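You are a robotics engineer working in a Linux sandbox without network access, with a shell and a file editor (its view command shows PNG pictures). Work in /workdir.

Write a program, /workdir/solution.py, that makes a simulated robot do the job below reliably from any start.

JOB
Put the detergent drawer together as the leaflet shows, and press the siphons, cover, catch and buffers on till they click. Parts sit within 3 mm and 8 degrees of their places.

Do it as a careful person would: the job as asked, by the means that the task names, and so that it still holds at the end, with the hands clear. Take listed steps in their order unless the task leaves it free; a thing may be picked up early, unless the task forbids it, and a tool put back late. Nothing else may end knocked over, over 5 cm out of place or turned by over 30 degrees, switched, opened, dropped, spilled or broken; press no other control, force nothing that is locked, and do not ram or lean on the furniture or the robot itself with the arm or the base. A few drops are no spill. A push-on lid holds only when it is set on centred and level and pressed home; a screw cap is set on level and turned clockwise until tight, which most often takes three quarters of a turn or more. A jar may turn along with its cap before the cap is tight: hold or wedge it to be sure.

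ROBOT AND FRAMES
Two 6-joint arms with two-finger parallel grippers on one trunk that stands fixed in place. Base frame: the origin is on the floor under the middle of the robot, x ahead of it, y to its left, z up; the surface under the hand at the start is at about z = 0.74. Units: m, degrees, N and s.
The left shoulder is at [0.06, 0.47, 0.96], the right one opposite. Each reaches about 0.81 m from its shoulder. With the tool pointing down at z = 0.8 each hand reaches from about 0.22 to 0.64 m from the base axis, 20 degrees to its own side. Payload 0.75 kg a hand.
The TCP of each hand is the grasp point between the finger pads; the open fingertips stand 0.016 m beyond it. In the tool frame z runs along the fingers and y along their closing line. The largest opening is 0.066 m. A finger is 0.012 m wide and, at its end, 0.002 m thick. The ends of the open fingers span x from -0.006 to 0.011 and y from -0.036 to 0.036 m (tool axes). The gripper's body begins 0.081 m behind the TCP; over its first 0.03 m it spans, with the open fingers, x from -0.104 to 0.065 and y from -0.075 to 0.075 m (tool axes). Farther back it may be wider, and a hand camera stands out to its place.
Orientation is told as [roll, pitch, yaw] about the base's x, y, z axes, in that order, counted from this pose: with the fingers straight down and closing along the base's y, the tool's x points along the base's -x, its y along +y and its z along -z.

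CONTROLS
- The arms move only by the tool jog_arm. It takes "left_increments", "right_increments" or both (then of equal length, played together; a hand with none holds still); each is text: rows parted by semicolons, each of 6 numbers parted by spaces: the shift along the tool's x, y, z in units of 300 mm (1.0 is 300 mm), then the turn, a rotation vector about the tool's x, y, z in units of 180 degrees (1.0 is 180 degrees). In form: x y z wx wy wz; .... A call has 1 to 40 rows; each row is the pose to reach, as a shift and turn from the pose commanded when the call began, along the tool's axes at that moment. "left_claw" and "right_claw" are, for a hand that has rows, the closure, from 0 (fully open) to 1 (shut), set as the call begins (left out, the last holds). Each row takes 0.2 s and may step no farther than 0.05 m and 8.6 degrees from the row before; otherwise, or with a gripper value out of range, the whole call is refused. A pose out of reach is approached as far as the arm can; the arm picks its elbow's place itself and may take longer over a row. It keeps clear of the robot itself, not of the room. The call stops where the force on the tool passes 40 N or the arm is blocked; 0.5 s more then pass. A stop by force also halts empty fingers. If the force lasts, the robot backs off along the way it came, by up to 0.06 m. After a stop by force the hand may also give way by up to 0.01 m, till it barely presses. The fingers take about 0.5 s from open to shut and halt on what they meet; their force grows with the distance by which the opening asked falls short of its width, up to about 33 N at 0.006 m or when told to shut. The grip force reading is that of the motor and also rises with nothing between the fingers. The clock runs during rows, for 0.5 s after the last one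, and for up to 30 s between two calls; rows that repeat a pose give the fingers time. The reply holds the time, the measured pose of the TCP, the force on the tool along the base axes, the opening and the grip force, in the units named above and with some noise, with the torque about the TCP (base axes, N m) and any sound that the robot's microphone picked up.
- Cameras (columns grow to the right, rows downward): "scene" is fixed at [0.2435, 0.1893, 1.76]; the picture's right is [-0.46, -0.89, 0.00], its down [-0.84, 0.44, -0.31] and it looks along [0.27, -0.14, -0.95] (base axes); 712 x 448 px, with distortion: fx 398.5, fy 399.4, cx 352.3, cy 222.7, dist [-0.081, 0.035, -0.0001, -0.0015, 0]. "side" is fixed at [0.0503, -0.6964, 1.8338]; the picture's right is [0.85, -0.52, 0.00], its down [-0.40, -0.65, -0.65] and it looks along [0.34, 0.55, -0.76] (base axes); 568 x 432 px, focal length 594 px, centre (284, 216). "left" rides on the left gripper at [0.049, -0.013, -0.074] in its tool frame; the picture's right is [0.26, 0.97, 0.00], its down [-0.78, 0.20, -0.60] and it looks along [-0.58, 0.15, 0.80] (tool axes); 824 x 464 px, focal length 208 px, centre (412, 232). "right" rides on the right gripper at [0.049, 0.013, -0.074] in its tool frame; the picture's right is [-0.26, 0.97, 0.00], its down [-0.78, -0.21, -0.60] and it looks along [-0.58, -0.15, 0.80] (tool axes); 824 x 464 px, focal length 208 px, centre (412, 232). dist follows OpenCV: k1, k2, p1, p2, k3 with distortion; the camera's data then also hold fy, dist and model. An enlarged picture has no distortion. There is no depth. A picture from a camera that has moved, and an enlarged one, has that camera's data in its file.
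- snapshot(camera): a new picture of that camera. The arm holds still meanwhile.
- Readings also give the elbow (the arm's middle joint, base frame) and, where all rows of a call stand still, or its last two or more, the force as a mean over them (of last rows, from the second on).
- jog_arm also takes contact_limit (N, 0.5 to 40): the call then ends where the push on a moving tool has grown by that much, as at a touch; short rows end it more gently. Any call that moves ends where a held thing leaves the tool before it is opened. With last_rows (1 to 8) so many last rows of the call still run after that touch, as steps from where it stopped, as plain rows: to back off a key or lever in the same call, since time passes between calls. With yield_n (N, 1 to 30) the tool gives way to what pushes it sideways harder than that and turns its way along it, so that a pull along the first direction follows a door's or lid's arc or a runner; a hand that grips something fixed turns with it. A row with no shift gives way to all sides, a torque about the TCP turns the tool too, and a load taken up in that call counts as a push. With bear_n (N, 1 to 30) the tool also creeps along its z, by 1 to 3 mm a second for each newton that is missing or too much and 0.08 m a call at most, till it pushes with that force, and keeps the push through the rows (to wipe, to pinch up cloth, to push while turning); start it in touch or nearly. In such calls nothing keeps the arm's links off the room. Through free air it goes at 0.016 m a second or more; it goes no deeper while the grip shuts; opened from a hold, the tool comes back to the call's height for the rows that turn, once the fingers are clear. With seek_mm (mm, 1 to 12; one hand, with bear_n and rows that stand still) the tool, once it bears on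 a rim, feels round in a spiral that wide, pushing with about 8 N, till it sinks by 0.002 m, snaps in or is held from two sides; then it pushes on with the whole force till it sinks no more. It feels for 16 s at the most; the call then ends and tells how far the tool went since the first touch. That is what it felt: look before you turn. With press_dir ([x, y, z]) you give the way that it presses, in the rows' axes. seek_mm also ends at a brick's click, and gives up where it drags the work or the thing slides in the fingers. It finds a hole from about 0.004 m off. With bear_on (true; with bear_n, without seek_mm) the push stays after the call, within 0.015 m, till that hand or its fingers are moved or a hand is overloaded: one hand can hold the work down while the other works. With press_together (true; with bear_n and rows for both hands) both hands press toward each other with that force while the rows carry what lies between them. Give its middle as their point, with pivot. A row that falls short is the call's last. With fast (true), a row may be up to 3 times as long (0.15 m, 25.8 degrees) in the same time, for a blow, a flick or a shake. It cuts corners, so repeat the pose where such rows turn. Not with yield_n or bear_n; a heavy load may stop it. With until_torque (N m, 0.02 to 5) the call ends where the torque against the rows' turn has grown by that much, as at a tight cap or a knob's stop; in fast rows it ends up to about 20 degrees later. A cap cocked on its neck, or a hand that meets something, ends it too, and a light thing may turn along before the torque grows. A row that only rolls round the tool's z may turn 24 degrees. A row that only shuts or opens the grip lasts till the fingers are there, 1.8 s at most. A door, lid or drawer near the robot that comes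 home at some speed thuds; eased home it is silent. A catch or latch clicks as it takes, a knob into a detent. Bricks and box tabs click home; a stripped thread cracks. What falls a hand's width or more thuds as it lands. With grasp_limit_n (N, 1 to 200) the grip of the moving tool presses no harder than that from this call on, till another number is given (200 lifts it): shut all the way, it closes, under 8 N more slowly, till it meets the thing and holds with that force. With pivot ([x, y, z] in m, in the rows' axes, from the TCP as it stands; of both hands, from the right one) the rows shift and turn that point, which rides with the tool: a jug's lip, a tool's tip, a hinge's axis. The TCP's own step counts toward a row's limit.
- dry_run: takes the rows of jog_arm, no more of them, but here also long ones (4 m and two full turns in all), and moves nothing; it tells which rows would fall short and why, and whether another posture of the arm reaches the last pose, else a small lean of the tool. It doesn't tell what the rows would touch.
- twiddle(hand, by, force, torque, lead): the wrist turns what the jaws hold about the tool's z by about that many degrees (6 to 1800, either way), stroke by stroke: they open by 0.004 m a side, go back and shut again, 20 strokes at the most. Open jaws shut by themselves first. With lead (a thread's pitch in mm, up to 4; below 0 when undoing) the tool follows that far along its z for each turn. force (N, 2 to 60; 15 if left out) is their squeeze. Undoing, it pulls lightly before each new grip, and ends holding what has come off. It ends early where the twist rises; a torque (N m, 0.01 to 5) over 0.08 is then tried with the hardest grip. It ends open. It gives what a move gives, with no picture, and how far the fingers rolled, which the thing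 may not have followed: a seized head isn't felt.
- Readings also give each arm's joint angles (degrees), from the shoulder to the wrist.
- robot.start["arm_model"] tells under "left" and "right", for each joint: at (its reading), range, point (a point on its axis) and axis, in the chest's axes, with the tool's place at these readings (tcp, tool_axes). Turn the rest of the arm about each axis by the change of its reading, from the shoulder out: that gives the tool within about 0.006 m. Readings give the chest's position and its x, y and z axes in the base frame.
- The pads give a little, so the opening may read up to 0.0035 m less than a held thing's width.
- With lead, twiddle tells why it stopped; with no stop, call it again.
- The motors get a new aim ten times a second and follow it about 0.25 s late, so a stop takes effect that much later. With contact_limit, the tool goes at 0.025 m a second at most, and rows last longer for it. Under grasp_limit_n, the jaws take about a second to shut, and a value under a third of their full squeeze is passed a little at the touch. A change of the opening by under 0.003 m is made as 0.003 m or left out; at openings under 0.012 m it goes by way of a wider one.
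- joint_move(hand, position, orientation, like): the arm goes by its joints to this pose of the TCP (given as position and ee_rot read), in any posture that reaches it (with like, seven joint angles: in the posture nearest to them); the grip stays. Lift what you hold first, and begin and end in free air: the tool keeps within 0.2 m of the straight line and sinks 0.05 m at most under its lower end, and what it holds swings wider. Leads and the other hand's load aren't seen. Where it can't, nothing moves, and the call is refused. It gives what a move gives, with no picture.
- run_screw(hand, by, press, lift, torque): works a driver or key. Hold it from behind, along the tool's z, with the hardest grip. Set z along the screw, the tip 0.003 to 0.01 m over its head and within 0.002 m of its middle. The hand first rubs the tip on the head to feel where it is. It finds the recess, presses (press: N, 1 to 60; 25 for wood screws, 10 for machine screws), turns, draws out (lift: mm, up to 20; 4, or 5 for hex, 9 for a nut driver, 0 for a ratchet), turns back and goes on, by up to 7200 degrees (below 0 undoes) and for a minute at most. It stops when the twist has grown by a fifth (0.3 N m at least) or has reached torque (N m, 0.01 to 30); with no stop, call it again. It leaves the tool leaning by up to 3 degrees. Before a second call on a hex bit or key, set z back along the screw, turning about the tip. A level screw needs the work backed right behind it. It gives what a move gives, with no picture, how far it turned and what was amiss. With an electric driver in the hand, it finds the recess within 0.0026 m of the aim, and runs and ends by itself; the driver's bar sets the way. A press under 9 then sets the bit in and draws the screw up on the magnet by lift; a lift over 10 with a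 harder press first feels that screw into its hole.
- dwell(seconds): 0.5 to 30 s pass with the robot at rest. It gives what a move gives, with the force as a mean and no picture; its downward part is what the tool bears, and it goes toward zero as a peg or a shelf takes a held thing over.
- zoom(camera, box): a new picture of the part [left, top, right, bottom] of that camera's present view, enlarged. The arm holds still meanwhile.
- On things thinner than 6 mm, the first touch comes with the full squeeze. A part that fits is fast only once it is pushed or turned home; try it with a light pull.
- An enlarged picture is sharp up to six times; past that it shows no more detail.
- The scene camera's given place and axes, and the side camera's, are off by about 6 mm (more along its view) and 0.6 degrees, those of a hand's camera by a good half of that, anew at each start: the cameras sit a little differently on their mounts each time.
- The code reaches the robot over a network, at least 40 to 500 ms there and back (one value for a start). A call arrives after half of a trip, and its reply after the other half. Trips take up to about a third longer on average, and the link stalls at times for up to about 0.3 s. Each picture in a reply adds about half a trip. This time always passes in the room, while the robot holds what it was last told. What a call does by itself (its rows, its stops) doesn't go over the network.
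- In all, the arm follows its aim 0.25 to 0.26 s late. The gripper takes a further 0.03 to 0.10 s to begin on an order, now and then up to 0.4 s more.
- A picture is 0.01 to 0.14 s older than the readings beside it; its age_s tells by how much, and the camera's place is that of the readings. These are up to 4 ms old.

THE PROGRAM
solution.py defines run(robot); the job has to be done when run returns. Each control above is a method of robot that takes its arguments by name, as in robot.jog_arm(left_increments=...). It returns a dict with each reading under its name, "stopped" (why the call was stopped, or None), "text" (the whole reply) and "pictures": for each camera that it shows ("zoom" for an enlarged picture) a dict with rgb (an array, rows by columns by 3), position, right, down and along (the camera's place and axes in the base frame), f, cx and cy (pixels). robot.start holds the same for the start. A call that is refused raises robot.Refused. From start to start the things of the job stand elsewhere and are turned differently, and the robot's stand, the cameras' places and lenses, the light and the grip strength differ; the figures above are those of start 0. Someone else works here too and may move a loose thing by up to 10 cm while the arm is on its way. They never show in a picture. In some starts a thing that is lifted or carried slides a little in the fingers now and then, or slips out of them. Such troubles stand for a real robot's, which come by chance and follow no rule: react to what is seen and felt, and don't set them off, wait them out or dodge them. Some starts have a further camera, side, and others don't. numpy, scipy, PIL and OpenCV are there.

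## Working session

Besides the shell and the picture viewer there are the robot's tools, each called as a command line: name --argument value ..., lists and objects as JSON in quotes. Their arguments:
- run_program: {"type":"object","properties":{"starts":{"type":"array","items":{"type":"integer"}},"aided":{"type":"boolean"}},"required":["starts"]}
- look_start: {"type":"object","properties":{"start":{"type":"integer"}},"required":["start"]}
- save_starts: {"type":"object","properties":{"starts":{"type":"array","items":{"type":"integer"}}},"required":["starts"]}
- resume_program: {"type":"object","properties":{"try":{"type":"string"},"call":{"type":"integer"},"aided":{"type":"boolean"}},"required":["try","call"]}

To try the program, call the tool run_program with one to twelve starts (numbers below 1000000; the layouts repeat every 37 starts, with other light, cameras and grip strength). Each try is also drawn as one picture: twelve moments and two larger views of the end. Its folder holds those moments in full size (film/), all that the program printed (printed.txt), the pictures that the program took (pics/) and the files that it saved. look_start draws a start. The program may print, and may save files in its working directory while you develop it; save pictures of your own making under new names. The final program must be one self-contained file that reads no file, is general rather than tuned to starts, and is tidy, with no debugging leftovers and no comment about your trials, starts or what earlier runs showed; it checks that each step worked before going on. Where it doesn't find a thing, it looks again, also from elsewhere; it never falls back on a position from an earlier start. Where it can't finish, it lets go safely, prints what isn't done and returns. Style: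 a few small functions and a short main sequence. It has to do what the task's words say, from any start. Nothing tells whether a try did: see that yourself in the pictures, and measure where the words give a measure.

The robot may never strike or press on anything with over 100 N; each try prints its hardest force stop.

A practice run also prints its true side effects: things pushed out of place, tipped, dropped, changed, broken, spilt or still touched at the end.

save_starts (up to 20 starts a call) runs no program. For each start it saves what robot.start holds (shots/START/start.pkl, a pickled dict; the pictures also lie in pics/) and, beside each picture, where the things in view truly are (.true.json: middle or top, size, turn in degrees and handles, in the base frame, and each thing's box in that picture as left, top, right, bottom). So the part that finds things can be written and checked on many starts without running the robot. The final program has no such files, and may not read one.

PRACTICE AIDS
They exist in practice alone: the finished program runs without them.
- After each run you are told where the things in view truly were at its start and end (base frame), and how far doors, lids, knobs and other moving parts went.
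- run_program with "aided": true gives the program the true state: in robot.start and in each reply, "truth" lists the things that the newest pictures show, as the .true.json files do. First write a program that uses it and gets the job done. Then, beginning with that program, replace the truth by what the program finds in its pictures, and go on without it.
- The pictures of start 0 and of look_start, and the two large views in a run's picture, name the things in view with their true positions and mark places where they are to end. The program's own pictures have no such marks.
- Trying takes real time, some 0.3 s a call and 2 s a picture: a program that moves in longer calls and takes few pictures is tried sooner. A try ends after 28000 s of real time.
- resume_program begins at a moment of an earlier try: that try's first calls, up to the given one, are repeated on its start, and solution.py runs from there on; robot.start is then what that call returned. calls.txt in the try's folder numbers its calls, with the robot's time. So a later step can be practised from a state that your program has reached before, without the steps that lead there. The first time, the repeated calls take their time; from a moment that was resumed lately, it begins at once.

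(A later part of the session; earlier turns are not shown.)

```bash
cd /workdir && cat src/00_head.py src/10_shapes.py src/20_vision.py src/30_things.py
```

```text
"""Assemble the detergent drawer with two arms.

Known shapes are fitted to the edges in the pictures. The scene camera finds the parts; the hand
cameras calibrate the arms on the drawer, and measure each part in the fingers and over its seat.
Lengths are metres unless a name or a comment says mm; poses are 4 x 4 matrices.
"""
import collections
import functools
import itertools

import cv2
import numpy as np
from scipy.ndimage import gaussian_filter, gaussian_filter1d, label, maximum_filter, maximum_filter1d, minimum_filter, sum_labels
from scipy.optimize import least_squares
from scipy.spatial import ConvexHull, cKDTree
from scipy.spatial.transform import Rotation

MM = 0.001
DEG = np.pi / 180
X, Y, Z = np.eye(3)
RANDOM = np.random.default_rng(0)


class Trouble(Exception):
    """A step that did not work."""


# ---------------------------------------------------------------- poses

def rot(vector):
    return Rotation.from_rotvec(vector).as_matrix()


def rotvec(matrix):
    return Rotation.from_matrix(matrix).as_rotvec()


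def pose(position=(0, 0, 0), rotation=np.eye(3)):
    T = np.eye(4)
    T[:3, :3], T[:3, 3] = rotation, position
    return T


def inv(T):
    return pose(-T[:3, :3].T @ T[:3, 3], T[:3, :3].T)


def apply(T, points):
    return np.asarray(points) @ T[:3, :3].T + T[:3, 3]


def unit(v):
    return v / np.maximum(np.linalg.norm(v, axis=-1, keepdims=True), 1e-12)


def nudged(T, step):
    """T shifted by step[:3] and turned about its own origin by step[3:], in the outer axes."""
    return pose(T[:3, 3] + step[:3], rot(step[3:]) @ T[:3, :3])


def shifted(T, shift):
    return pose(T[:3, 3] + shift, T[:3, :3])


def gap(A, B):
    """The step that nudges B onto A."""
    return np.r_[A[:3, 3] - B[:3, 3], rotvec(A[:3, :3] @ B[:3, :3].T)]


def yaw_of(T):
    return np.arctan2(T[1, 0], T[0, 0])


# ---------------------------------------------------------------- shapes

class Solid:
    """A convex solid, from its corner points in mm."""

    def __init__(self, corners, colour, sharp=True):
        self.corners = np.asarray(corners, float) * MM
        self.colour, self.sharp = np.array(colour, float), sharp
        hull = ConvexHull(self.corners)
        self.planes = hull.equations[np.unique(hull.equations.round(6), axis=0, return_index=True)[1]]
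        face, corner = np.nonzero(hull.neighbors > np.arange(len(hull.neighbors))[:, None])
        sides = np.stack([hull.equations[face, :3], hull.equations[hull.neighbors[face, corner], :3]], 1)
        ends = np.stack([hull.simplices[face, (corner + 1) % 3], hull.simplices[face, (corner + 2) % 3]], 1)
        bent = (sides[:, 0] * sides[:, 1]).sum(1) < 1 - 1e-6
        self.ends, self.sides = ends[bent], sides[bent]
        self.centre = (self.corners.min(0) + self.corners.max(0)) / 2
        self.radius = np.linalg.norm(self.corners - self.centre, axis=1).max()

    def outline(self, eye):
        """Corner numbers of the silhouette edges and the sharp edges seen from the eye."""
        facing = np.einsum('nk,nsk->ns', eye - self.corners[self.ends[:, 0]], self.sides) > 0
        crease = self.sharp & ((self.sides[:, 0] * self.sides[:, 1]).sum(1) < 0.6)
        return self.ends[(facing[:, 0] != facing[:, 1]) | (facing.all(1) & crease)]

    def hit(self, eye, rays):
        """Numbers of the rays that meet the solid, how far along, and the normals there."""
        to_centre = self.centre - eye
        near = np.nonzero(to_centre @ to_centre - (rays @ to_centre) ** 2 < self.radius ** 2)[0]
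        slope = rays[near] @ self.planes[:, :3].T + 1e-12
        reach = -(self.planes[:, :3] @ eye + self.planes[:, 3]) / slope
        enter = np.where(slope < 0, reach, -np.inf)
        first = enter.max(1)
        met = (first > 0) & (first < np.where(slope > 0, reach, np.inf).min(1))
        return near[met], first[met], self.planes[enter[met].argmax(1), :3]

    def distance(self, points):
        """A lower bound of the points' distances from the solid; negative inside it."""
        return (points @ self.planes[:, :3].T + self.planes[:, 3]).max(1)


def box(xs, ys, zs, colour, fillet=0):
    corners = np.array(list(itertools.product(xs, ys, zs)), float)
    if not fillet:
        return Solid(corners, colour)
    outward = np.sign(corners - corners.mean(0))
    octant = unit(np.array([v for v in itertools.product(range(4), repeat=3) if sum(v) == 3], float))
    return Solid((corners[:, None] + fillet * outward[:, None] * (octant - 1)).reshape(-1, 3), colour, False)


def lathe(x, y, profile, colour, sharp=True):
    """An upright round solid, from (radius, height) pairs."""
    turns = np.arange(32) * np.pi / 16
    return Solid([(x + r * np.cos(a), y + r * np.sin(a), z) for r, z in profile for a in turns], colour, sharp)


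# ---------------------------------------------------------------- fitting shapes to pictures

class View:
    """A picture without distortion, and the pose of its camera (x right, y down, z along)."""

    def __init__(self, picture, eye=None):
        self.f, self.centre = picture['f'], np.array([picture['cx'], picture['cy']]) - 0.5
        left, _, right = np.linalg.svd(np.c_[picture['right'], picture['down'], picture['along']])
        self.pose = pose(picture['position'], left @ right) if eye is None else eye
        self.rgb = np.ascontiguousarray(picture['rgb'], np.float32)
        self.size = np.array(self.rgb.shape[1::-1])
        self.smooth = cv2.GaussianBlur(self.rgb, (0, 0), 0.7)

    def project(self, points):
        local = apply(inv(self.pose), points)
        return self.centre + self.f * local[..., :2] / np.maximum(local[..., 2:], 1e-3)

    def rays(self, pixels):
        flat = (np.asarray(pixels, float) - self.centre) / self.f
        return unit(flat @ self.pose[:3, :2].T + self.pose[:3, 2])

    def on_level(self, pixels, height):
        rays = self.rays(pixels)
        return self.pose[:3, 3] + rays * (height - self.pose[2, 3]) / rays[..., 2:]

    def inside(self, pixels, border=0):
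        return ((pixels >= border) & (pixels <= self.size - 1 - border)).all(-1)

    def colours(self, pixels):
        grid = pixels.astype(np.float32)
        return cv2.remap(self.smooth, grid[..., 0], grid[..., 1], cv2.INTER_CUBIC, borderMode=cv2.BORDER_REPLICATE)


def cast(things, eye, rays):
    """Depth, plain colour and normal of what the rays meet first among the (solids, pose) pairs."""
    depth = np.full(len(rays), 9.0)
    colour, normal = np.tile(np.array(GREY, float), (len(rays), 1)), np.tile(Z, (len(rays), 1))
    for solids, T in things:
        local_eye, local_rays = apply(inv(T), eye), rays @ T[:3, :3]
        for solid in solids:
            which, reach, normals = solid.hit(local_eye, local_rays)
            nearer = reach < depth[which]
            which = which[nearer]
            depth[which], colour[which], normal[which] = reach[nearer], solid.colour, normals[nearer] @ T[:3, :3].T
    return depth, colour, normal


def edge_points(view, solids, T, spacing):
    """Points along the edges that face the camera, their directions, and each one's share of a pixel spacing."""
    eye = apply(inv(T), view.pose[:3, 3])
    ends = np.concatenate([solid.corners[solid.outline(eye)] for solid in solids])
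    lengths = np.linalg.norm(ends[:, 1] - ends[:, 0], axis=1)
    counts = np.ceil(lengths / (0.25 * MM)).astype(int)
    edge = np.repeat(np.arange(len(ends)), counts)
    along = (np.arange(len(edge)) - np.repeat(np.cumsum(counts) - counts, counts) + 0.5) / counts[edge]
    steps = ((ends[:, 1] - ends[:, 0]) / counts[:, None])[edge]
    points = ends[edge, 0] + steps * (along * counts[edge])[:, None]
    pixels = view.project(apply(T, points))
    runs = view.project(apply(T, points + steps)) - pixels
    seen = view.inside(pixels, 3) & (apply(inv(view.pose) @ T, points)[:, 2] > 0.01)
    walked = np.cumsum(np.linalg.norm(runs, axis=1) * seen) // spacing
    pick = np.nonzero(np.diff(walked, prepend=0))[0]
    return points[pick], pixels[pick], unit(runs[pick])


class Edges:
    """The visible edges of a shape in a view, with how well the picture matches across each of them."""

    def __init__(self, view, solids, T, others, veil, reach, spacing):
        self.view, self.reach = view, reach
        local, pixels, runs = edge_points(view, solids, T, spacing)
        across = runs[:, ::-1] * [1, -1]
        eye = view.pose[:3, 3]
        rays = view.rays(np.concatenate([pixels + 0.8 * across, pixels - 0.8 * across]))
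        depth, colour, normal = (np.stack(np.split(a, 2)) for a in cast([(solids, T)] + others, eye, rays))
        distance = np.linalg.norm(apply(T, local) - eye, axis=1)
        shade = colour * (0.8 + 0.2 * normal[..., 2:])
        contrast = shade[0] - shade[1]
        step = np.abs(depth[0] - depth[1]) > 0.002 + 12 * distance / view.f
        differ = step | (np.abs(colour[0] - colour[1]).sum(1) > 0) | ((normal[0] * normal[1]).sum(1) < 0.8)
        keep = differ & (depth.max(0) > distance - 0.0005 - 2 * distance / view.f)
        keep &= cast(veil, eye, view.rays(pixels))[0] > distance
        self.local, self.pixels, self.across, self.runs = local[keep], pixels[keep], across[keep], runs[keep]
        self.contrast = contrast[keep]
        self.count = keep.sum()
        if self.count:
            self.measure()

    def measure(self):
        offsets = np.arange(-2 * self.reach - 1, 2 * self.reach + 2) / 2
        line = self.pixels[:, None] + offsets[:, None] * self.across[:, None]
        profile = sum(self.view.colours(line + k * self.runs[:, None]) for k in (-1.5, 0, 1.5)) / 3
        slope = profile[:, 2:] - profile[:, :-2]
        slope /= np.sqrt(profile[:, 1:-1].mean(2, keepdims=True) / 128 + 0.1)
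        size = np.linalg.norm(self.contrast, axis=1)
        hue = self.contrast - self.contrast.mean(1, keepdims=True)
        hue *= np.linalg.norm(hue, axis=1, keepdims=True) > 45
        signed = np.maximum(np.einsum('nsk,cnk->cns', slope, unit(np.array([self.contrast, hue]))).max(0), 0)
        unsigned = np.abs(slope.sum(2)) / 3 ** 0.5
        self.plain = size > 120
        self.strength = np.where((size > 40)[:, None], np.maximum(signed, 0.25 * unsigned * ~self.plain[:, None]),
                                 0.6 * unsigned)
        peak = (self.strength >= maximum_filter1d(self.strength, 5, axis=1)) & self.view.inside(line[:, 1:-1], 1)
        peak[:, [0, -1]] = False
        half = np.clip(0.12 * size, 7, 20)[:, None]
        self.merit = peak * self.strength ** 2 / (self.strength ** 2 + half ** 2)
        before, after = np.roll(self.strength, 1, 1), np.roll(self.strength, -1, 1)
        self.places = offsets[1:-1] + 0.25 * (before - after) / np.minimum(before - 2 * self.strength + after, -1e-6)

    def moves(self, T):
        """How far each edge point moves across its edge, in pixels, per nudge of the shape."""
        arms = self.local @ T[:3, :3].T
        local = apply(inv(self.view.pose), arms + T[:3, 3])
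        lean = -(self.across * local[:, :2]).sum(1) / local[:, 2]
        pull = self.view.f / local[:, 2:] * np.c_[self.across, lean] @ self.view.pose[:3, :3].T
        return np.c_[pull, np.cross(arms, pull)]

    def offsets(self, T):
        return ((self.view.project(apply(T, self.local)) - self.pixels) * self.across).sum(1)

    def matches(self, T, width):
        """For each edge point, the way to its likeliest edge in the picture and the trust in that edge."""
        ways = self.places - self.offsets(T)[:, None]
        trust = self.merit * np.exp(-0.5 * np.minimum((ways / width) ** 2, 50))
        best = np.arange(self.count), trust.argmax(1)
        return ways[best], trust[best]


def search(edges, T, spread, rng):
    """The best nudge within the spread (6 x n), by sampling ever more narrowly."""
    moves = np.concatenate([e.moves(T) for e in edges]) @ spread
    merit = np.concatenate([e.merit for e in edges])
    rows = np.arange(len(merit))
    middle = merit.shape[1] // 2
    draws = rng.normal(size=(1500, spread.shape[1]))
    draws[0] = 0
    blur = np.median(np.linalg.norm(moves, axis=1)) / 2.5
    metric = moves.T @ moves / len(moves)
    while True:
        blur = max(blur, 0.8)
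        table = np.minimum(gaussian_filter1d(merit, 2 * blur, axis=1, mode='constant') * 5 * blur, 1)
        table[:, [0, -1]] = table.mean()
        slots = np.clip(np.rint(2 * draws @ moves.T).astype(int) + middle, 0, 2 * middle)
        score = table[rows, slots].mean(1) - 0.004 * (draws ** 2).sum(1)
        best = draws[np.argsort(-score)[:30]]
        if blur == 0.8:
            return spread @ best[0]
        jitter = np.linalg.cholesky(np.linalg.inv(metric * len(metric) / blur ** 2 + 6 * np.eye(len(metric))))
        draws = np.r_[best, np.repeat(best, 20, 0) + rng.normal(size=(600, len(metric))) @ jitter.T]
        blur *= 0.75


class Fit:
    """The pose at which a shape matches the views, starting from a guess with a spread (6 x n).

    others are (solids, pose) pairs that hide the shape or lie behind it; veil are those that only hide it.
    score is the share of the clear edges that were found; information is that of the pictures alone.
    """

    def __init__(self, views, solids, guess, spread, others=(), veil=(), spacing=5, wide=True):
        self.pose, self.score, self.count, self.information = guess, 0, 0, np.zeros((6, 6))
        self.views, self.solids, self.others, self.veil = views, solids, list(others), list(veil)
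        rng = np.random.default_rng(0)
        for narrowing in (1, 0.35)[:2 * wide]:
            edges = self.edges(2 * spacing, 4)
            if edges:
                sizes = np.concatenate([np.linalg.norm(e.moves(self.pose) @ spread, axis=1) for e in edges])
                edges = self.edges(2 * spacing, int(np.clip(3 * narrowing * np.quantile(sizes, 0.8), 5, 70)))
                self.pose = nudged(self.pose, search(edges, self.pose, spread * narrowing, rng))
        for widths in ((2.5, 2, 1.5, 1.5), (1.5, 1, 1, 1)):
            self.last = self.edges(spacing, 6)
            for width in widths if self.last else ():
                self.refine(guess, spread, width)

    def edges(self, spacing, reach):
        found = [Edges(v, self.solids, self.pose, self.others, self.veil, reach, spacing) for v in self.views]
        return [e for e in found if e.count > 3]

    def refine(self, guess, spread, width):
        moves = np.concatenate([e.moves(self.pose) for e in self.last])
        ways, trust = map(np.concatenate, zip(*[e.matches(self.pose, width) for e in self.last]))
        weight = np.where(np.concatenate([e.plain for e in self.last]), 1, 0.4)
        self.score, self.count = trust @ weight / weight.sum(), trust @ weight
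        weight = weight * trust / (1 + self.count / 40) / 0.5 ** 2
        self.information = moves.T @ (moves * weight[:, None])
        pull = moves.T @ (weight * ways) + self.information @ gap(self.pose, guess)
        amounts = np.linalg.solve(spread.T @ self.information @ spread + np.eye(spread.shape[1]), spread.T @ pull)
        self.pose = nudged(guess, spread @ amounts)


# ---------------------------------------------------------------- the things of the job (mm)

GREY, WHITE, DARK, BLACK = (140, 143, 146), (228, 228, 224), (48, 50, 53), (28, 28, 28)
PINK, BLUE, GREEN, YELLOW = (225, 100, 155), (65, 145, 220), (80, 185, 105), (220, 190, 50)
ORANGE, STEEL, TEAL, WOOD = (245, 140, 50), (125, 129, 134), (25, 70, 72), (150, 112, 72)
TABLE = 0.74
SIDES = (-1, 1)


class Thing:
    """Something on the table. Its origin lies in its underside, which rests base mm above the table.

    Its main colour shows in patches up to patchy mm apart. Its carrier is the thing or the arm that bears it.
    """

    def __init__(self, name, solids, grips=(), turns=1, base=0, patchy=4):
        self.name, self.solids, self.grips, self.turns = name, solids, grips, turns
        self.base, self.patchy = base * MM, patchy * MM
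        self.corners = np.concatenate([solid.corners for solid in solids])
        self.radius = np.linalg.norm(self.corners[:, :2], axis=1).max()
        self.height, self.vivid = self.corners[:, 2].max(), np.ptp(solids[0].colour) > 100
        self.pose, self.carrier, self.fallen = None, None, False

    def lose(self):
        """From now on the thing may lie anywhere and anyhow."""
        self.pose, self.carrier, self.fallen = None, None, True


class Part(Thing):
    """A thing with a seat (x, y, z, yaw) in the drawer, whose guides it meets at the height entry.

    turns is the number of its turns about z that look alike, 0 if it is round.
    A grip is (x, y, z) of the pinch, the yaw of the closing line, and the width there.
    """

    def __init__(self, name, solids, turns, seat, entry, grips, clicks=False, early=0, **looks):
        super().__init__(name, solids, grips, turns, **looks)
        self.seat = pose(np.array(seat[:3]) * MM, rot(seat[3] * DEG * Z))
        self.entry, self.clicks, self.early = (entry - seat[2]) * MM, clicks, early * MM
        self.top = np.array([*np.array(grips[0][:2]) * MM, self.height])
        self.squat = not turns and self.height < 2 * self.radius
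        self.done, self.tries = False, 0


def rib(middle, span, bottom, top, across=False):
    """A guide rib with a roof-like top, thin along x (or along y, if across)."""
    section = [(middle + side * half, z) for side in SIDES for half, z in ((1.75, bottom), (1.75, top - 1.5), (0.55, top))]
    return Solid([(v, u, z) if across else (u, v, z) for u, z in section for v in span], WHITE)


def post(x, y, radius, bottom, top, chamfer, colour=WHITE):
    return lathe(x, y, [(radius, bottom), (radius, top - chamfer[1]), (radius - chamfer[0], top)], colour)


def hole(y, half, colour, square=False):
    """The dark mouth of a hole in an underside."""
    shade = np.multiply(colour, 0.4)
    if square:
        return box((-half, half), (y - half, y + half), (-0.05, 0.05), shade)
    return lathe(0, y, [(half, -0.05), (half, 0.05)], shade)


def drawer_shape():
    """x points to the drawer's rear, y to its far side."""
    solids = [box((-115, 115), (-70, 70), (0, 4), WHITE), box((-138, -114), (-60, 60), (0, 4.3), WHITE),
              box((114, 141), (-64, 64), (31.4, 35.8), WHITE),
              post(-62, 0, 4.3, 4, 38, (1.1, 2), PINK), post(84, 0, 4.3, 4, 38, (1.1, 2), BLUE),
              post(48, 0, 3.5, 4, 60, (0.9, 1.5))]
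    for s in SIDES:
        solids += [box((-115, 115), (s * 70, s * 67.4), (0, 50), WHITE), box((s * 115, s * 112.4), (-70, 70), (0, 50), WHITE),
                   post(-128, s * 45, 4, 4.3, 43.5, (2.2, 3.5)), rib(73 + s * 31.4, (61, 67.4), 4, 48)]
        solids += [rib(-s * 20 + t * 4.1, (s * 61, s * 67.4), 4, 48) for t in SIDES]
        solids += [rib(t * 20 + u * 4.1, (s * 106, s * 112.4), 4, 48, True) for t in SIDES for u in SIDES]
    solids += [post(128, y, 3.5, 35.8, 46, (0.9, 1.6)) for y in (-50, 0, 50)]
    return solids + [box((x - 1.8, x + 1.8), (s * 35, s * 53), (4, 4.1), (100, 105, 112))
                     for x, s in ((-66, 1), (-53.7, -1), (-46.3, -1))]


def holder_shape(half, slots, clips):
    """A board with slots along x, each between pairs of clips."""
    return [box((-half[0], half[0]), (-half[1], half[1]), (0, 5), WOOD)] + [
        box(clip, (slot + s * 2.45, slot + s * 7), (1, 16), WOOD) for slot in slots for clip in clips for s in SIDES]


def divider(name, y, yaw):
    solids = [box((-111.5, 111.5), (-2, 2), (0, 46), WHITE)] + [rib(20 + s * 4.15, (-7, 0), 0, 43.5) for s in SIDES]
    grips = [(x, 0, 38, 90, 4) for x in (0, -20, -40, 45, -60, 62)]
    return Part(name, solids, 1, (0, y, 4, yaw), 48, grips, base=5)


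def gate(name, colour, x, y):
    solids = [box((-22, 22), (-2, 2), (0, 46), colour), box((-10, 10), (-2, 2), (45, 62), colour)]
    return Part(name, solids, 2, (x, y, 4, 90), 48, [(0, 0, 57, 90, 4), (0, 0, 58.5, 0, 20)], base=5)


def siphon(name, colour, x):
    solids = [post(0, 0, 8, 0, 40, (1.2, 2), colour), hole(0, 6.2, colour)]
    return Part(name, solids, 0, (x, 0, 4, 0), 38, [(0, 0, 35, 0, 16)], clicks=True, early=12)


def buffer(name, y):
    solids = [post(0, 0, 9, 0, 16, (1.5, 3), BLACK), hole(0, 5, BLACK)]
    return Part(name, solids, 0, (128, y, 36, 0), 46, [(0, 0, 11.5, 0, 18)], clicks=True)


def parts_in_order():
    """The parts in the order of the leaflet."""
    cover = [box((-38, 38), (-22, 22), (0, 2.5), BLUE), box((-26, -10), (-8, 8), (1, 18), BLUE)]
    sieve = [box((-29, 29), (-21.5, 21.5), (0, 43), STEEL), box((-4, 4), (-18, 18), (2, 61), STEEL),
             box((-25.8, 25.8), (-18.3, 18.3), (2, 43.05), DARK)]
    front = [box((-11, 11), (-84, 84), (0, 60), WHITE), box((-21, -11), (-40, 40), (39, 47), TEAL),
             box((-11.2, -10), (-66, 66), (12, 30), TEAL)] + [hole(45 * s, 6, WHITE, True) for s in SIDES]
    catch = [box((-10, 10), (-14, 14), (0, 11), ORANGE), box((-10, 10), (-14, 14), (10, 17), ORANGE, fillet=1.5),
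             hole(0, 5, ORANGE, True)]
    return [divider('far divider', 20, 180), divider('near divider', -20, 0),
            gate('green gate', GREEN, 20, -44.5), gate('yellow baffle', YELLOW, -20, 44.5),
            siphon('pink siphon', PINK, -62), siphon('blue siphon', BLUE, 84),
            Part('cover', cover, 1, (66, 0, 50, 0), 60, [(-18, 0, 14, yaw, 16) for yaw in (0, 90)], clicks=True),
            Part('sieve', sieve, 2, (73, 44.5, 4, 0), 50, [(0, 0, 56, 0, 8)], patchy=16),
            buffer('far buffer', 50), buffer('near buffer', -50),
            Part('catch', catch, 2, (128, 0, 36, 0), 46, [(0, 0, 12, 90, 28)], clicks=True),
            Part('front', front, 1, (-128, 0, 4, 0), 44, [(0, y, 58, 0, 22) for y in (0, -20, 20, -40, 40)])]


class World:
    """All things, each with the pose at which it was last seen."""

    def __init__(self):
        self.drawer = Thing('drawer', drawer_shape(), [(x, -68.7, 44, 90, 2.6) for x in (-5, -25, -45, 45, -65)], base=3, patchy=14)
        self.mat = Thing('mat', [box((-164.7, 164.7), (-94.7, 94.7), (0, 3), DARK)], turns=2)
        self.holders = [Thing('divider holder', holder_shape((90, 45), (-24, 24), ((-84, -66), (66, 84))), turns=2, patchy=36),
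                        Thing('gate holder', holder_shape((28, 45), (-24, 24), ((-15, 15),)), turns=2, patchy=24)]
        self.leaflet = Thing('leaflet', [Solid([(x, y, z) for x, z in ((0, 0), (135, 290), (170, 0)) for y in (-210, 210)], WHITE)])
        self.parts = parts_in_order()
        self.things = [self.leaflet, self.drawer, self.mat] + self.holders + self.parts

    def others(self, left_out=None):
        """Solids and poses of the things whose places are known."""
        return [(t.solids, t.pose) for t in self.things if t.pose is not None and t is not left_out]

    def supposing(self, thing, T):
        """Solids and poses of the other things, if this one were at T with the parts that it bears."""
        return [(t.solids, T @ inv(thing.pose) @ t.pose if t.carrier is thing else t.pose)
                for t in self.things if t.pose is not None and t is not thing]

    def put(self, thing, T):
        """Note a thing's new pose; the parts that it bears go with it."""
        for part in self.parts:
            if part.carrier is thing:
                part.pose = T @ inv(thing.pose) @ part.pose
        thing.pose = T
```

```bash
cd /workdir && cat src/40_survey.py src/50_arm.py
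```

```text
# ---------------------------------------------------------------- finding things with the scene camera

AREA = (0.26, 0.98), (-0.62, 0.62)
STRIPS = (-0.52, 0.54), (-0.6, -0.1), (-0.25, 0.25), (0.1, 0.6)
KINDS = {GREY: 0, WHITE: 1, STEEL: 2, DARK: 2, BLACK: 2, TEAL: 2, WOOD: 3, ORANGE: 3, YELLOW: 4, GREEN: 5, PINK: 6, BLUE: 7}
SHADES = {GREY: (0.68, 0.85, 1.05), WHITE: (0.8, 1.1), STEEL: (0.5,), WOOD: (0.5, 0.7, 0.9), YELLOW: (0.55, 0.75, 1)}


def grid(xs, ys, step, height=TABLE):
    return np.stack(np.meshgrid(np.arange(*xs, step), np.arange(*ys, step), [height], indexing='ij'), -1)[:, :, 0]


def spread_of(shift, turn):
    """A spread along the axes, from mm and degrees."""
    return np.diag(np.r_[np.multiply(shift, MM), np.multiply(turn, DEG)])


def tones(colours):
    """The colours in a space where hue counts for more than shade."""
    logs = np.log(np.asarray(colours) + 8.0)
    return logs - 0.65 * logs.mean(-1, keepdims=True)


def kinds_of(rgb):
    """The kinds of the nearest known colours, on a table that looks GREY."""
    samples, kinds = zip(*[(np.multiply(colour, shade) + gloss, kind) for colour, kind in KINDS.items()
                           for shade in SHADES.get(colour, (0.6, 0.85))
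                           for gloss in ((0, 45) if np.ptp(colour) > 100 and shade > 0.75 else (0,))])
    return np.array(kinds, np.uint8)[cKDTree(tones(samples)).query(tones(rgb))[1]]


def middle(polygon):
    moments = cv2.moments(polygon)
    return np.array([moments['m10'], moments['m01']], np.float32) / max(moments['m00'], 1e-9)


class TopView:
    """A view of the table laid out flat (x down, y to the right), sorted into kinds of colour."""
    STEP = 1.5 * MM

    def __init__(self, view):
        self.eye, points = view.pose[:3, 3], grid(*AREA, self.STEP)
        pixels = view.project(points)
        rgb, seen = np.maximum(view.colours(pixels), 1), view.inside(pixels)
        x, y = points[..., 0], points[..., 1]
        terms = np.stack([x ** i * y ** j for i in range(3) for j in range(4 - i)], -1)
        bare = seen & (x > 0.3) & (x < 0.8) & (abs(y) < 0.55)
        light = np.median(rgb[bare], axis=0)
        for tolerance in (0.2, 0.12, 0.08, 0.06):
            use = bare & (abs(np.log(rgb / light)).max(-1) < tolerance)
            light = np.exp(terms @ np.linalg.lstsq(terms[use][::7], np.log(rgb[use][::7]), rcond=None)[0])
        self.first, self.kinds = points[0, 0], kinds_of(rgb / light * GREY) * seen

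    def place(self, cells):
        return self.first + np.insert(np.asarray(cells, float)[..., ::-1], 2, 0, axis=-1) * self.STEP

    def outline(self, corners):
        """The polygon of cells that these corner points hide from the camera."""
        rays = corners - self.eye
        shadow = self.eye + rays * (TABLE - self.eye[2]) / rays[:, 2:]
        return cv2.convexHull(((shadow - self.first)[:, 1::-1] / self.STEP).astype(np.float32))

    def erase(self, thing, wholly=False):
        """Rub out what a thing that has been found accounts for."""
        for solid in thing.solids:
            polygon, covered = np.rint(self.outline(apply(thing.pose, solid.corners))).astype(np.int32), np.zeros_like(self.kinds)
            cv2.polylines(cv2.fillConvexPoly(covered, polygon, 1), [polygon], True, 1, 5)
            self.kinds[(covered > 0) & (wholly | (self.kinds == KINDS.get(tuple(solid.colour))))] = 0

    def blobs(self, thing):
        """Outlines of the patches that have the thing's main colour, with gaps of up to thing.patchy closed."""
        size = int(thing.patchy / self.STEP) | 1
        mask = (self.kinds == KINDS[tuple(thing.solids[0].colour)]).astype(np.uint8)
        mask = cv2.morphologyEx(mask, cv2.MORPH_CLOSE, cv2.getStructuringElement(cv2.MORPH_ELLIPSE, (size, size)))
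        return cv2.findContours(mask, cv2.RETR_EXTERNAL, cv2.CHAIN_APPROX_NONE)[0]

    def candidates(self, thing):
        """The few poses at which the outline of the upright thing covers a patch of its colour best."""
        rest = pose(thing.base * Z)
        corners = apply(rest, thing.corners[ConvexHull(thing.corners).vertices])
        found = []
        for blob in self.blobs(thing):
            patch = cv2.convexHull(blob).astype(np.float32)
            area, centre = cv2.contourArea(patch), self.place(middle(patch))
            tries = []
            for yaw in np.arange(0, 180, 3) * DEG if area > 8 else ():
                polygon = self.outline(corners @ rot(-yaw * Z) + centre)
                shift, own = middle(patch) - middle(polygon), cv2.contourArea(polygon)
                common = cv2.intersectConvexConvex(patch, polygon + shift)[0]
                tries.append((common / (area + own - common), pose(self.place(middle(patch) + shift), rot(yaw * Z)) @ rest))
            found += sorted(tries, key=lambda pair: -pair[0])[:1]
        return [T for overlap, T in sorted(found, key=lambda pair: -pair[0])[:3] if overlap > 0.15]

    def leaflet_pose(self, leaflet):
        """The pose of the leaflet, from the near edge of the largest white patch."""
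        edge = self.place(max(self.blobs(leaflet), key=cv2.contourArea)[:, 0])
        votes = []
        for yaw in np.arange(-30, 30, 0.5) * DEG:
            depth = edge @ rot(yaw * Z)[:, 0]
            front = depth < np.median(depth)
            counts, bounds = np.histogram(depth[front], np.arange(0, 1.2, 0.004))
            votes.append((counts.max(), yaw, bounds[counts.argmax()] + 0.002))
        _, yaw, foot = max(votes)
        local = edge @ rot(yaw * Z)
        along = local[abs(local[:, 0] - foot) < 0.004, 1]
        return pose(rot(yaw * Z) @ [foot, np.median(along), TABLE], rot(yaw * Z))


def enlarged(robot, camera, eye_pose, points, most):
    """A view of these points by the named camera, which is at eye_pose, enlarged at most so many times."""
    lens = robot.start['pictures'][camera]
    local = apply(inv(eye_pose), points)
    flat = local[:, :2] / np.maximum(local[:, 2:], 0.01)
    squares = np.minimum((flat ** 2).sum(1, keepdims=True), 1.5)
    k1, k2 = lens.get('dist', (0, 0))[:2]
    pixels = [lens['cx'], lens['cy']] + lens['f'] * flat * (1 + k1 * squares + k2 * squares ** 2)
    size = np.array(lens['rgb'].shape[1::-1])
    low, high = np.clip(pixels.min(0), 0, size), np.clip(pixels.max(0), 0, size)
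    span = size * np.clip(((high - low) / size).max(), 1 / most, 1)
    corner = np.clip((low + high - span) / 2, 0, size - span)
    return View(robot.zoom(camera=camera, box=[int(v) for v in (*corner, *(corner + span))])['pictures']['zoom'], eye_pose)


def around(thing, T, margin):
    """The corners of a box round the thing."""
    bounds = np.c_[thing.corners.min(0) - [margin, margin, 0], thing.corners.max(0) + [margin, margin, 0]]
    return apply(T, list(itertools.product(*bounds)))


class Scene:
    """A camera that overlooks the table from the pose eye, and finds things on it."""

    def __init__(self, robot, world, camera, eye):
        self.robot, self.world, self.camera, self.eye = robot, world, camera, eye

    def view(self, points):
        return enlarged(self.robot, self.camera, self.eye, points, 6)

    def guesses(self, thing, T):
        """The poses to try for a thing that seems to be at T, and the holder that it stands in, if any."""
        carrier = None
        for holder in self.world.holders if thing in self.world.parts and thing.base else ():
            for y in (-0.024, 0.024) if holder.pose is not None else ():
                slot = holder.pose @ pose((0, y, thing.base))
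                if np.linalg.norm(slot[:3, 3] - T[:3, 3]) < 0.022:
                    T, carrier = slot, holder
        if thing in self.world.parts and carrier is None:
            T = shifted(T, -thing.base * Z)
        sides = np.ptp(thing.corners, axis=0)[:2]
        quarters = range(0, 4 // thing.turns, 1 if sides.max() < 1.5 * sides.min() else 2) if thing.turns else (0,)
        return [nudged(T, np.r_[0, 0, 0, k * np.pi / 2 * Z]) for k in quarters], carrier

    def measure(self, thing, guesses, height=0.7, tilt=0):
        """The best fit of the thing near these poses, in an enlarged picture."""
        view = self.view(around(thing, guesses[0], 0.025))
        spread = spread_of((6, 6, height), (tilt, tilt, min(8, 0.005 / thing.radius / DEG) * (thing.turns > 0)))
        fits = [Fit([view], thing.solids, guess, spread, self.world.supposing(thing, guess), spacing=4) for guess in guesses]
        return max(fits, key=lambda fit: fit.score * fit.count)

    def search(self, thing, top):
        """Look for the upright thing among the patches of the top view."""
        for T in top.candidates(thing):
            guesses, carrier = self.guesses(thing, T)
            fit = self.measure(thing, guesses)
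            if fit.score > 0.4:
                thing.pose, thing.carrier = fit.pose, carrier
                return top.erase(thing)

    def top_view(self, ys=STRIPS[0]):
        """The table between these y, without the leaflet."""
        top, leaflet = TopView(self.view([(x, y, TABLE) for x in (0.28, 0.82) for y in ys])), self.world.leaflet
        if leaflet.pose is not None:
            top.erase(leaflet, wholly=True)
        return top

    def find_drawer(self, height=2, tilt=1):
        """Measure the drawer where it was last, or else wherever a patch looks like it; tell whether it was seen."""
        drawer = self.world.drawer
        patches = (T for ys in STRIPS for T in self.top_view(ys).candidates(drawer))
        for T in itertools.chain([drawer.pose] * (drawer.pose is not None), patches):
            guesses = [shifted(G, shift * G[:3, 0]) for G in self.guesses(drawer, T)[0] for shift in (0, -0.024, 0.024)]
            fit = self.measure(drawer, guesses, height, tilt)
            if fit.score > 0.58:
                self.world.put(drawer, fit.pose)
                return True
        return False

    def level(self):
        """Correct the camera's pose, so that the drawer lies level at its known height; then find the leaflet."""
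        drawer, leaflet = self.world.drawer, self.world.leaflet
        if not self.find_drawer(height=12, tilt=0.6):
            raise Trouble('the drawer is not to be seen')
        level = pose([*drawer.pose[:2, 3], TABLE + drawer.base], rot(yaw_of(drawer.pose) * Z))
        self.eye, drawer.pose, leaflet.pose = level @ inv(drawer.pose) @ self.eye, level, None
        top = self.top_view()
        top.erase(drawer)
        leaflet.pose = top.leaflet_pose(leaflet)

    def survey(self):
        """Find all that stands outside the drawer anew, looking closer for what does not show at first."""
        world = self.world
        by_size = sorted(world.parts, key=lambda part: -np.ptp(part.corners, axis=0).prod())
        missing = [world.mat] * (world.mat.pose is None) + world.holders + [p for p in by_size if p.carrier is not world.drawer]
        for thing in missing:
            thing.pose = thing.carrier = None
        missing = [thing for thing in missing if not thing.fallen]
        for ys in STRIPS:
            top = self.top_view(ys)
            for thing in world.things:
                if thing.pose is not None:
                    top.erase(thing)
            for thing in missing:
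                self.search(thing, top)
            missing = [thing for thing in missing if thing.pose is None]
            if not missing:
                break

# ---------------------------------------------------------------- the arms

UPPER_ARM, FOREARM, HAND = np.array([0.05955, 0, 0.3]), 0.3, 0.1997
LIMITS = np.radians([[-170, -95, 27, -165, 12, -170], [170, 68.5, 150, 165, 120, 170]])
SLACK = np.radians([4, 1.5, 4, 4, 4, 4])
STIFFNESS = np.array([43, 265, 227, 10, 37, 10.4])
SAG = np.radians([0, 0.155, 0.113, 0, 0, 0])            # of the joints, for each N m of their load
RUB = np.radians([0, 0.06, 0, 0, 0, 0])                 # their play in friction, for each N m
JITTER = np.radians([0.05, 0.15, 0.3, 0.1, 0.2, 0.1])   # by how much the motors miss an aim
DOWN = np.diag([-1.0, 1, -1])
WIDEST = 0.066


def about_y(angle):
    c, s = np.cos(angle), np.sin(angle)
    return np.array([[c, 0, s], [0, 1, 0], [-s, 0, c]])


def about_z(angle):
    c, s = np.cos(angle), np.sin(angle)
    return np.array([[c, -s, 0], [s, c, 0], [0, 0, 1]])


def chain(q):
    """The tool's pose from the shoulder, and each joint's axis and a point on it."""
    waist = about_z(q[0])
    fore = waist @ about_y(q[1] + q[2])
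    rolled = fore @ about_z(q[3])
    tool = rolled @ about_y(q[4]) @ about_z(q[5])
    elbow = waist @ about_y(q[1]) @ UPPER_ARM
    wrist = elbow + FOREARM * fore[:, 2]
    axes = np.array([Z, waist[:, 1], waist[:, 1], fore[:, 2], rolled[:, 1], tool[:, 2]])
    return pose(wrist + HAND * tool[:, 2], tool), axes, np.array([0 * Z, 0 * Z, elbow, wrist, wrist, wrist])


def joints_of(T):
    """The joint angles for a pose of the tool from the shoulder; out of reach the arm points at it."""
    wrist = T[:3, 3] - HAND * T[:3, 2]
    upper, crank = np.linalg.norm(UPPER_ARM), np.arctan2(UPPER_ARM[0], UPPER_ARM[2])
    bend = np.arccos(np.clip((wrist @ wrist - upper ** 2 - FOREARM ** 2) / (2 * upper * FOREARM), -1, 0.98))
    lean = np.arctan2(np.hypot(*wrist[:2]), wrist[2]) - np.arctan2(FOREARM * np.sin(bend), upper + FOREARM * np.cos(bend))
    waist = np.arctan2(wrist[1], wrist[0])
    M = (about_z(waist) @ about_y(lean + bend)).T @ T[:3, :3]
    return np.array([waist, lean - crank, bend + crank, np.arctan2(M[1, 2], M[0, 2]), np.arccos(np.clip(M[2, 2], -1, 1)),
                     np.arctan2(M[2, 1], -M[2, 0])])


def gravity(q):
    """The torques of the arm's own weight."""
    T, axes, points = chain(q)
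    centres = np.array([points[2] / 2, (points[2] + points[3]) / 2, points[3] + 0.08 * T[:3, 2]])
    weights = np.array([7.8, 6.9, 8.8]) * (np.arange(6)[:, None] < [2, 4, 6])
    levers = weights @ centres - weights.sum(1)[:, None] * points
    return levers[:, 0] * axes[:, 1] - levers[:, 1] * axes[:, 0]


def reaches(q, slack=0):
    """Whether the joints are within their limits, widened by a share of the slack that those leave."""
    return (q > LIMITS[0] - slack * SLACK).all() and (q < LIMITS[1] + slack * SLACK).all()


def rows_for(a, b):
    step = gap(chain(b)[0], chain(a)[0])
    return int(max(np.linalg.norm(step[:3]) / 0.044, np.linalg.norm(step[3:]) / (7.4 * DEG))) + 1


class Kinematics:
    """Where the tool truly is for the joint readings: offsets and sag of the joints, nudges of tool and base."""
    SPREAD = np.r_[[0.04] * 6, 1e-6, 0.005, 0.005, 0.01, 0.01, 1e-6, [0.0007] * 3, [0.005] * 3, 0.01, 0.01, 0.003, [0.004] * 3]

    def __init__(self, shoulder, errors):
        self.errors = errors
        self.offsets, self.sag, tool, base = (errors * self.SPREAD).reshape(4, 6)
        self.base, self.tip = nudged(pose(shoulder), base), nudged(np.eye(4), tool)

    def tool(self, q):
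        return self.base @ chain(q + self.offsets + self.sag * gravity(q))[0] @ self.tip

    def joints(self, T, rounds=3):
        q = true = joints_of(inv(self.base) @ T @ inv(self.tip)) - self.offsets
        for _ in range(rounds):
            q = true - self.sag * gravity(q)
        return q


def fingers(opening):
    half = opening / 2 / MM
    corners = [(x, half + y, z) for xs, ys, z in (((-2, 8), (0, 1.6), 16), ((-18.6, 16.9), (4.5, 22.5), -30))
               for x in xs for y in ys]
    return [Solid(np.multiply(corners, (1, side, 1)), BLACK, sharp=False) for side in SIDES]


def knuckles(opening):
    """The fingers' roots, with some room to spare."""
    half = opening / 2 / MM
    corners = [(x, half + y, z) for xs, ys, z in (((-20, 18), (4, 24), -29), ((-31, 32), (5, 32), -51), ((-24, 24), (0, 36), -76))
               for x in xs for y in ys]
    return [Solid(np.multiply(corners, (1, side, 1)), BLACK) for side in SIDES]


PALM = [box((-42, 25), (-81, 81), (-106, -69), BLACK), box((33, 67), (-31, 31), (-95, -62), BLACK),
        box((-45, 45), (-50, 50), (-190, -100), BLACK),
        Solid([(x, y, z) for x, z in ((-60, -118), (-107, -89), (-122, -125), (-74, -147)) for y in (-32, 32)], BLACK)]


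class Arm:
    """One arm. It keeps the aim of its motors, and learns how far the joints trail that aim.

    grasp is the planned pose of the tool on the held thing; grip is the measured pose of that thing from the tool.
    """

    def __init__(self, robot, side):
        self.robot, self.side, start = robot, side, robot.start
        self.shoulder = np.add(start['chest position'], start['arm_model'][side]['point'][1])
        self.model = Kinematics(self.shoulder, np.zeros(24))
        self.bias, self.friction = np.radians([[0, 0, 0, 0, 0.14, 0], [0.08, 0.4, 0.43, 0.14, 0.25, 0.13]])
        self.held = self.grasp = self.grip = self.other = None
        self.clicks, self.width, self.watching = 0, 0, False
        self.read(start)
        self.aim, self.mount = self.q, inv(self.tool) @ View(start['pictures'][side]).pose
        self.outward = np.sign(self.shoulder[1])
        self.rest = joints_of(pose((0.18, 0.08 * self.outward, 0.09), DOWN))

    @property
    def tool(self):
        return self.model.tool(self.q)

    def read(self, reply):
        turn = Rotation.from_euler('xyz', reply[f'{self.side}_ee_rot'], degrees=True).as_matrix() @ DOWN
        self.q = joints_of(pose(reply[f'{self.side}_position'] - self.shoulder, turn))
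        self.opening, self.reply = reply[f'{self.side}_gripper_width'], reply
        self.clicks += 'snap' in reply['text']

    def anchor(self, aim):
        """Send the motors to this aim outright. Jogs are relative, so from then on their aim is known."""
        T = chain(aim)[0]
        angles = Rotation.from_matrix(T[:3, :3] @ DOWN).as_euler('xyz', degrees=True)
        self.read(self.robot.joint_move(hand=self.side, position=list(self.shoulder + T[:3, 3]), orientation=list(angles)))
        self.aim = aim

    def play(self, aims, **options):
        """Send the motors through these aims, one a row unless that is too long a step."""
        aims = [q for a, b in zip([self.aim] + aims, aims) for q in np.linspace(a, b, rows_for(a, b) + 1)[1:]]
        for first in range(0, len(aims), 24):
            back = inv(chain(self.aim)[0])
            steps = [back @ chain(q)[0] for q in aims[first:first + 24]]
            rows = ';'.join(' '.join(f'{v:.6f}' for v in (*T[:3, 3] / 0.3, *rotvec(T[:3, :3]) / np.pi)) for T in steps)
            self.read(self.robot.jog_arm(**{f'{self.side}_increments': rows}, **options))
            self.other.read(self.reply)
            self.aim = aims[first:first + 24][-1]
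            if self.reply['stopped'] or 'short by' in self.reply['text']:
                self.aim = self.q
                raise Trouble(f'the {self.side} arm stopped: {self.reply["stopped"] or "out of reach"}')

    def aim_for(self, q, ways=0):
        """The aim at which the joints come to rest at q, when they have moved these ways."""
        load = gravity(q)
        return q - SAG * load - self.bias + (self.friction + RUB * abs(load)) * np.clip(ways / JITTER, -1, 1)

    def follow(self, path, free=True):
        """Take the joints along the path; what they miss its end by in free air is learnt from."""
        self.watching = False
        ways = path - np.r_[[self.q] * 3, path][:len(path)]
        aims = [self.aim_for(q, way) for q, way in zip(path, ways)]
        self.play(aims + aims[-1:] * (1 + (len(path) > 4)))
        miss = free * (abs(ways[-1]) > JITTER) * np.clip(self.q - path[-1], -3 * JITTER, 3 * JITTER)
        self.bias += 0.1 * miss
        self.friction = np.maximum(self.friction - 0.07 * miss * np.sign(ways[-1]), 0)

    def move(self, goal, step=0.012, free=True, exact=True):
        """Move the tool straight to the goal; if it need not be exact, as near to that way as the arm can."""
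        way = gap(goal, self.tool)
        count = int(max(np.linalg.norm(way[:3]) / step, np.linalg.norm(way[3:]) / (3 * DEG))) + 1
        path = np.array([self.model.joints(nudged(goal, way * (k / count - 1))) for k in range(1, count + 1)])
        if exact and not reaches(path, 1):
            raise Trouble(f'the {self.side} arm does not reach')
        self.follow(np.clip(path, LIMITS[0] - SLACK, LIMITS[1] + SLACK), free)

    def settle(self, goal, tolerance, point=(0, 0, 0), tries=4):
        """Move to the goal until this point of the tool is within the tolerance of it, sideways above all."""
        for _ in range(tries):
            self.move(goal)
            if np.linalg.norm((apply(self.tool, point) - apply(goal, point)) * [1, 1, 0.6]) < tolerance:
                return

    def push(self, point, force):
        """Push with this point of the tool, by the springs of the joints."""
        T, axes, points = chain(self.q)
        bends = np.cross(axes, apply(T, point) - points) @ force / STIFFNESS
        aim = self.aim_for(self.q, bends) + bends
        self.play([(self.aim + aim) / 2, aim, aim])

    def relax(self):
        """Aim at where the arm is, so that it pushes on nothing."""
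        self.push((0, 0, 0), 0 * Z)

    def open_to(self, opening):
        self.play([self.aim] * 4, **{f'{self.side}_claw': float(np.clip(1 - opening / WIDEST, 0, 1))})

    def view(self, points=None, most=3):
        """A view from the hand's camera: all of it, or enlarged round the points."""
        eye = self.tool @ self.mount
        if points is None:
            return View(self.robot.snapshot(camera=self.side)['pictures'][self.side], eye)
        return enlarged(self.robot, self.side, eye, points, most)

    def hand(self):
        """The fingers, which are known exactly, and the rest of the hand, which is known roughly."""
        return [(fingers(self.opening), self.tool)], [(knuckles(self.opening) + PALM, self.tool)]

    def load(self):
        return [(self.held.solids, self.tool @ self.grip)] if self.held else []
```

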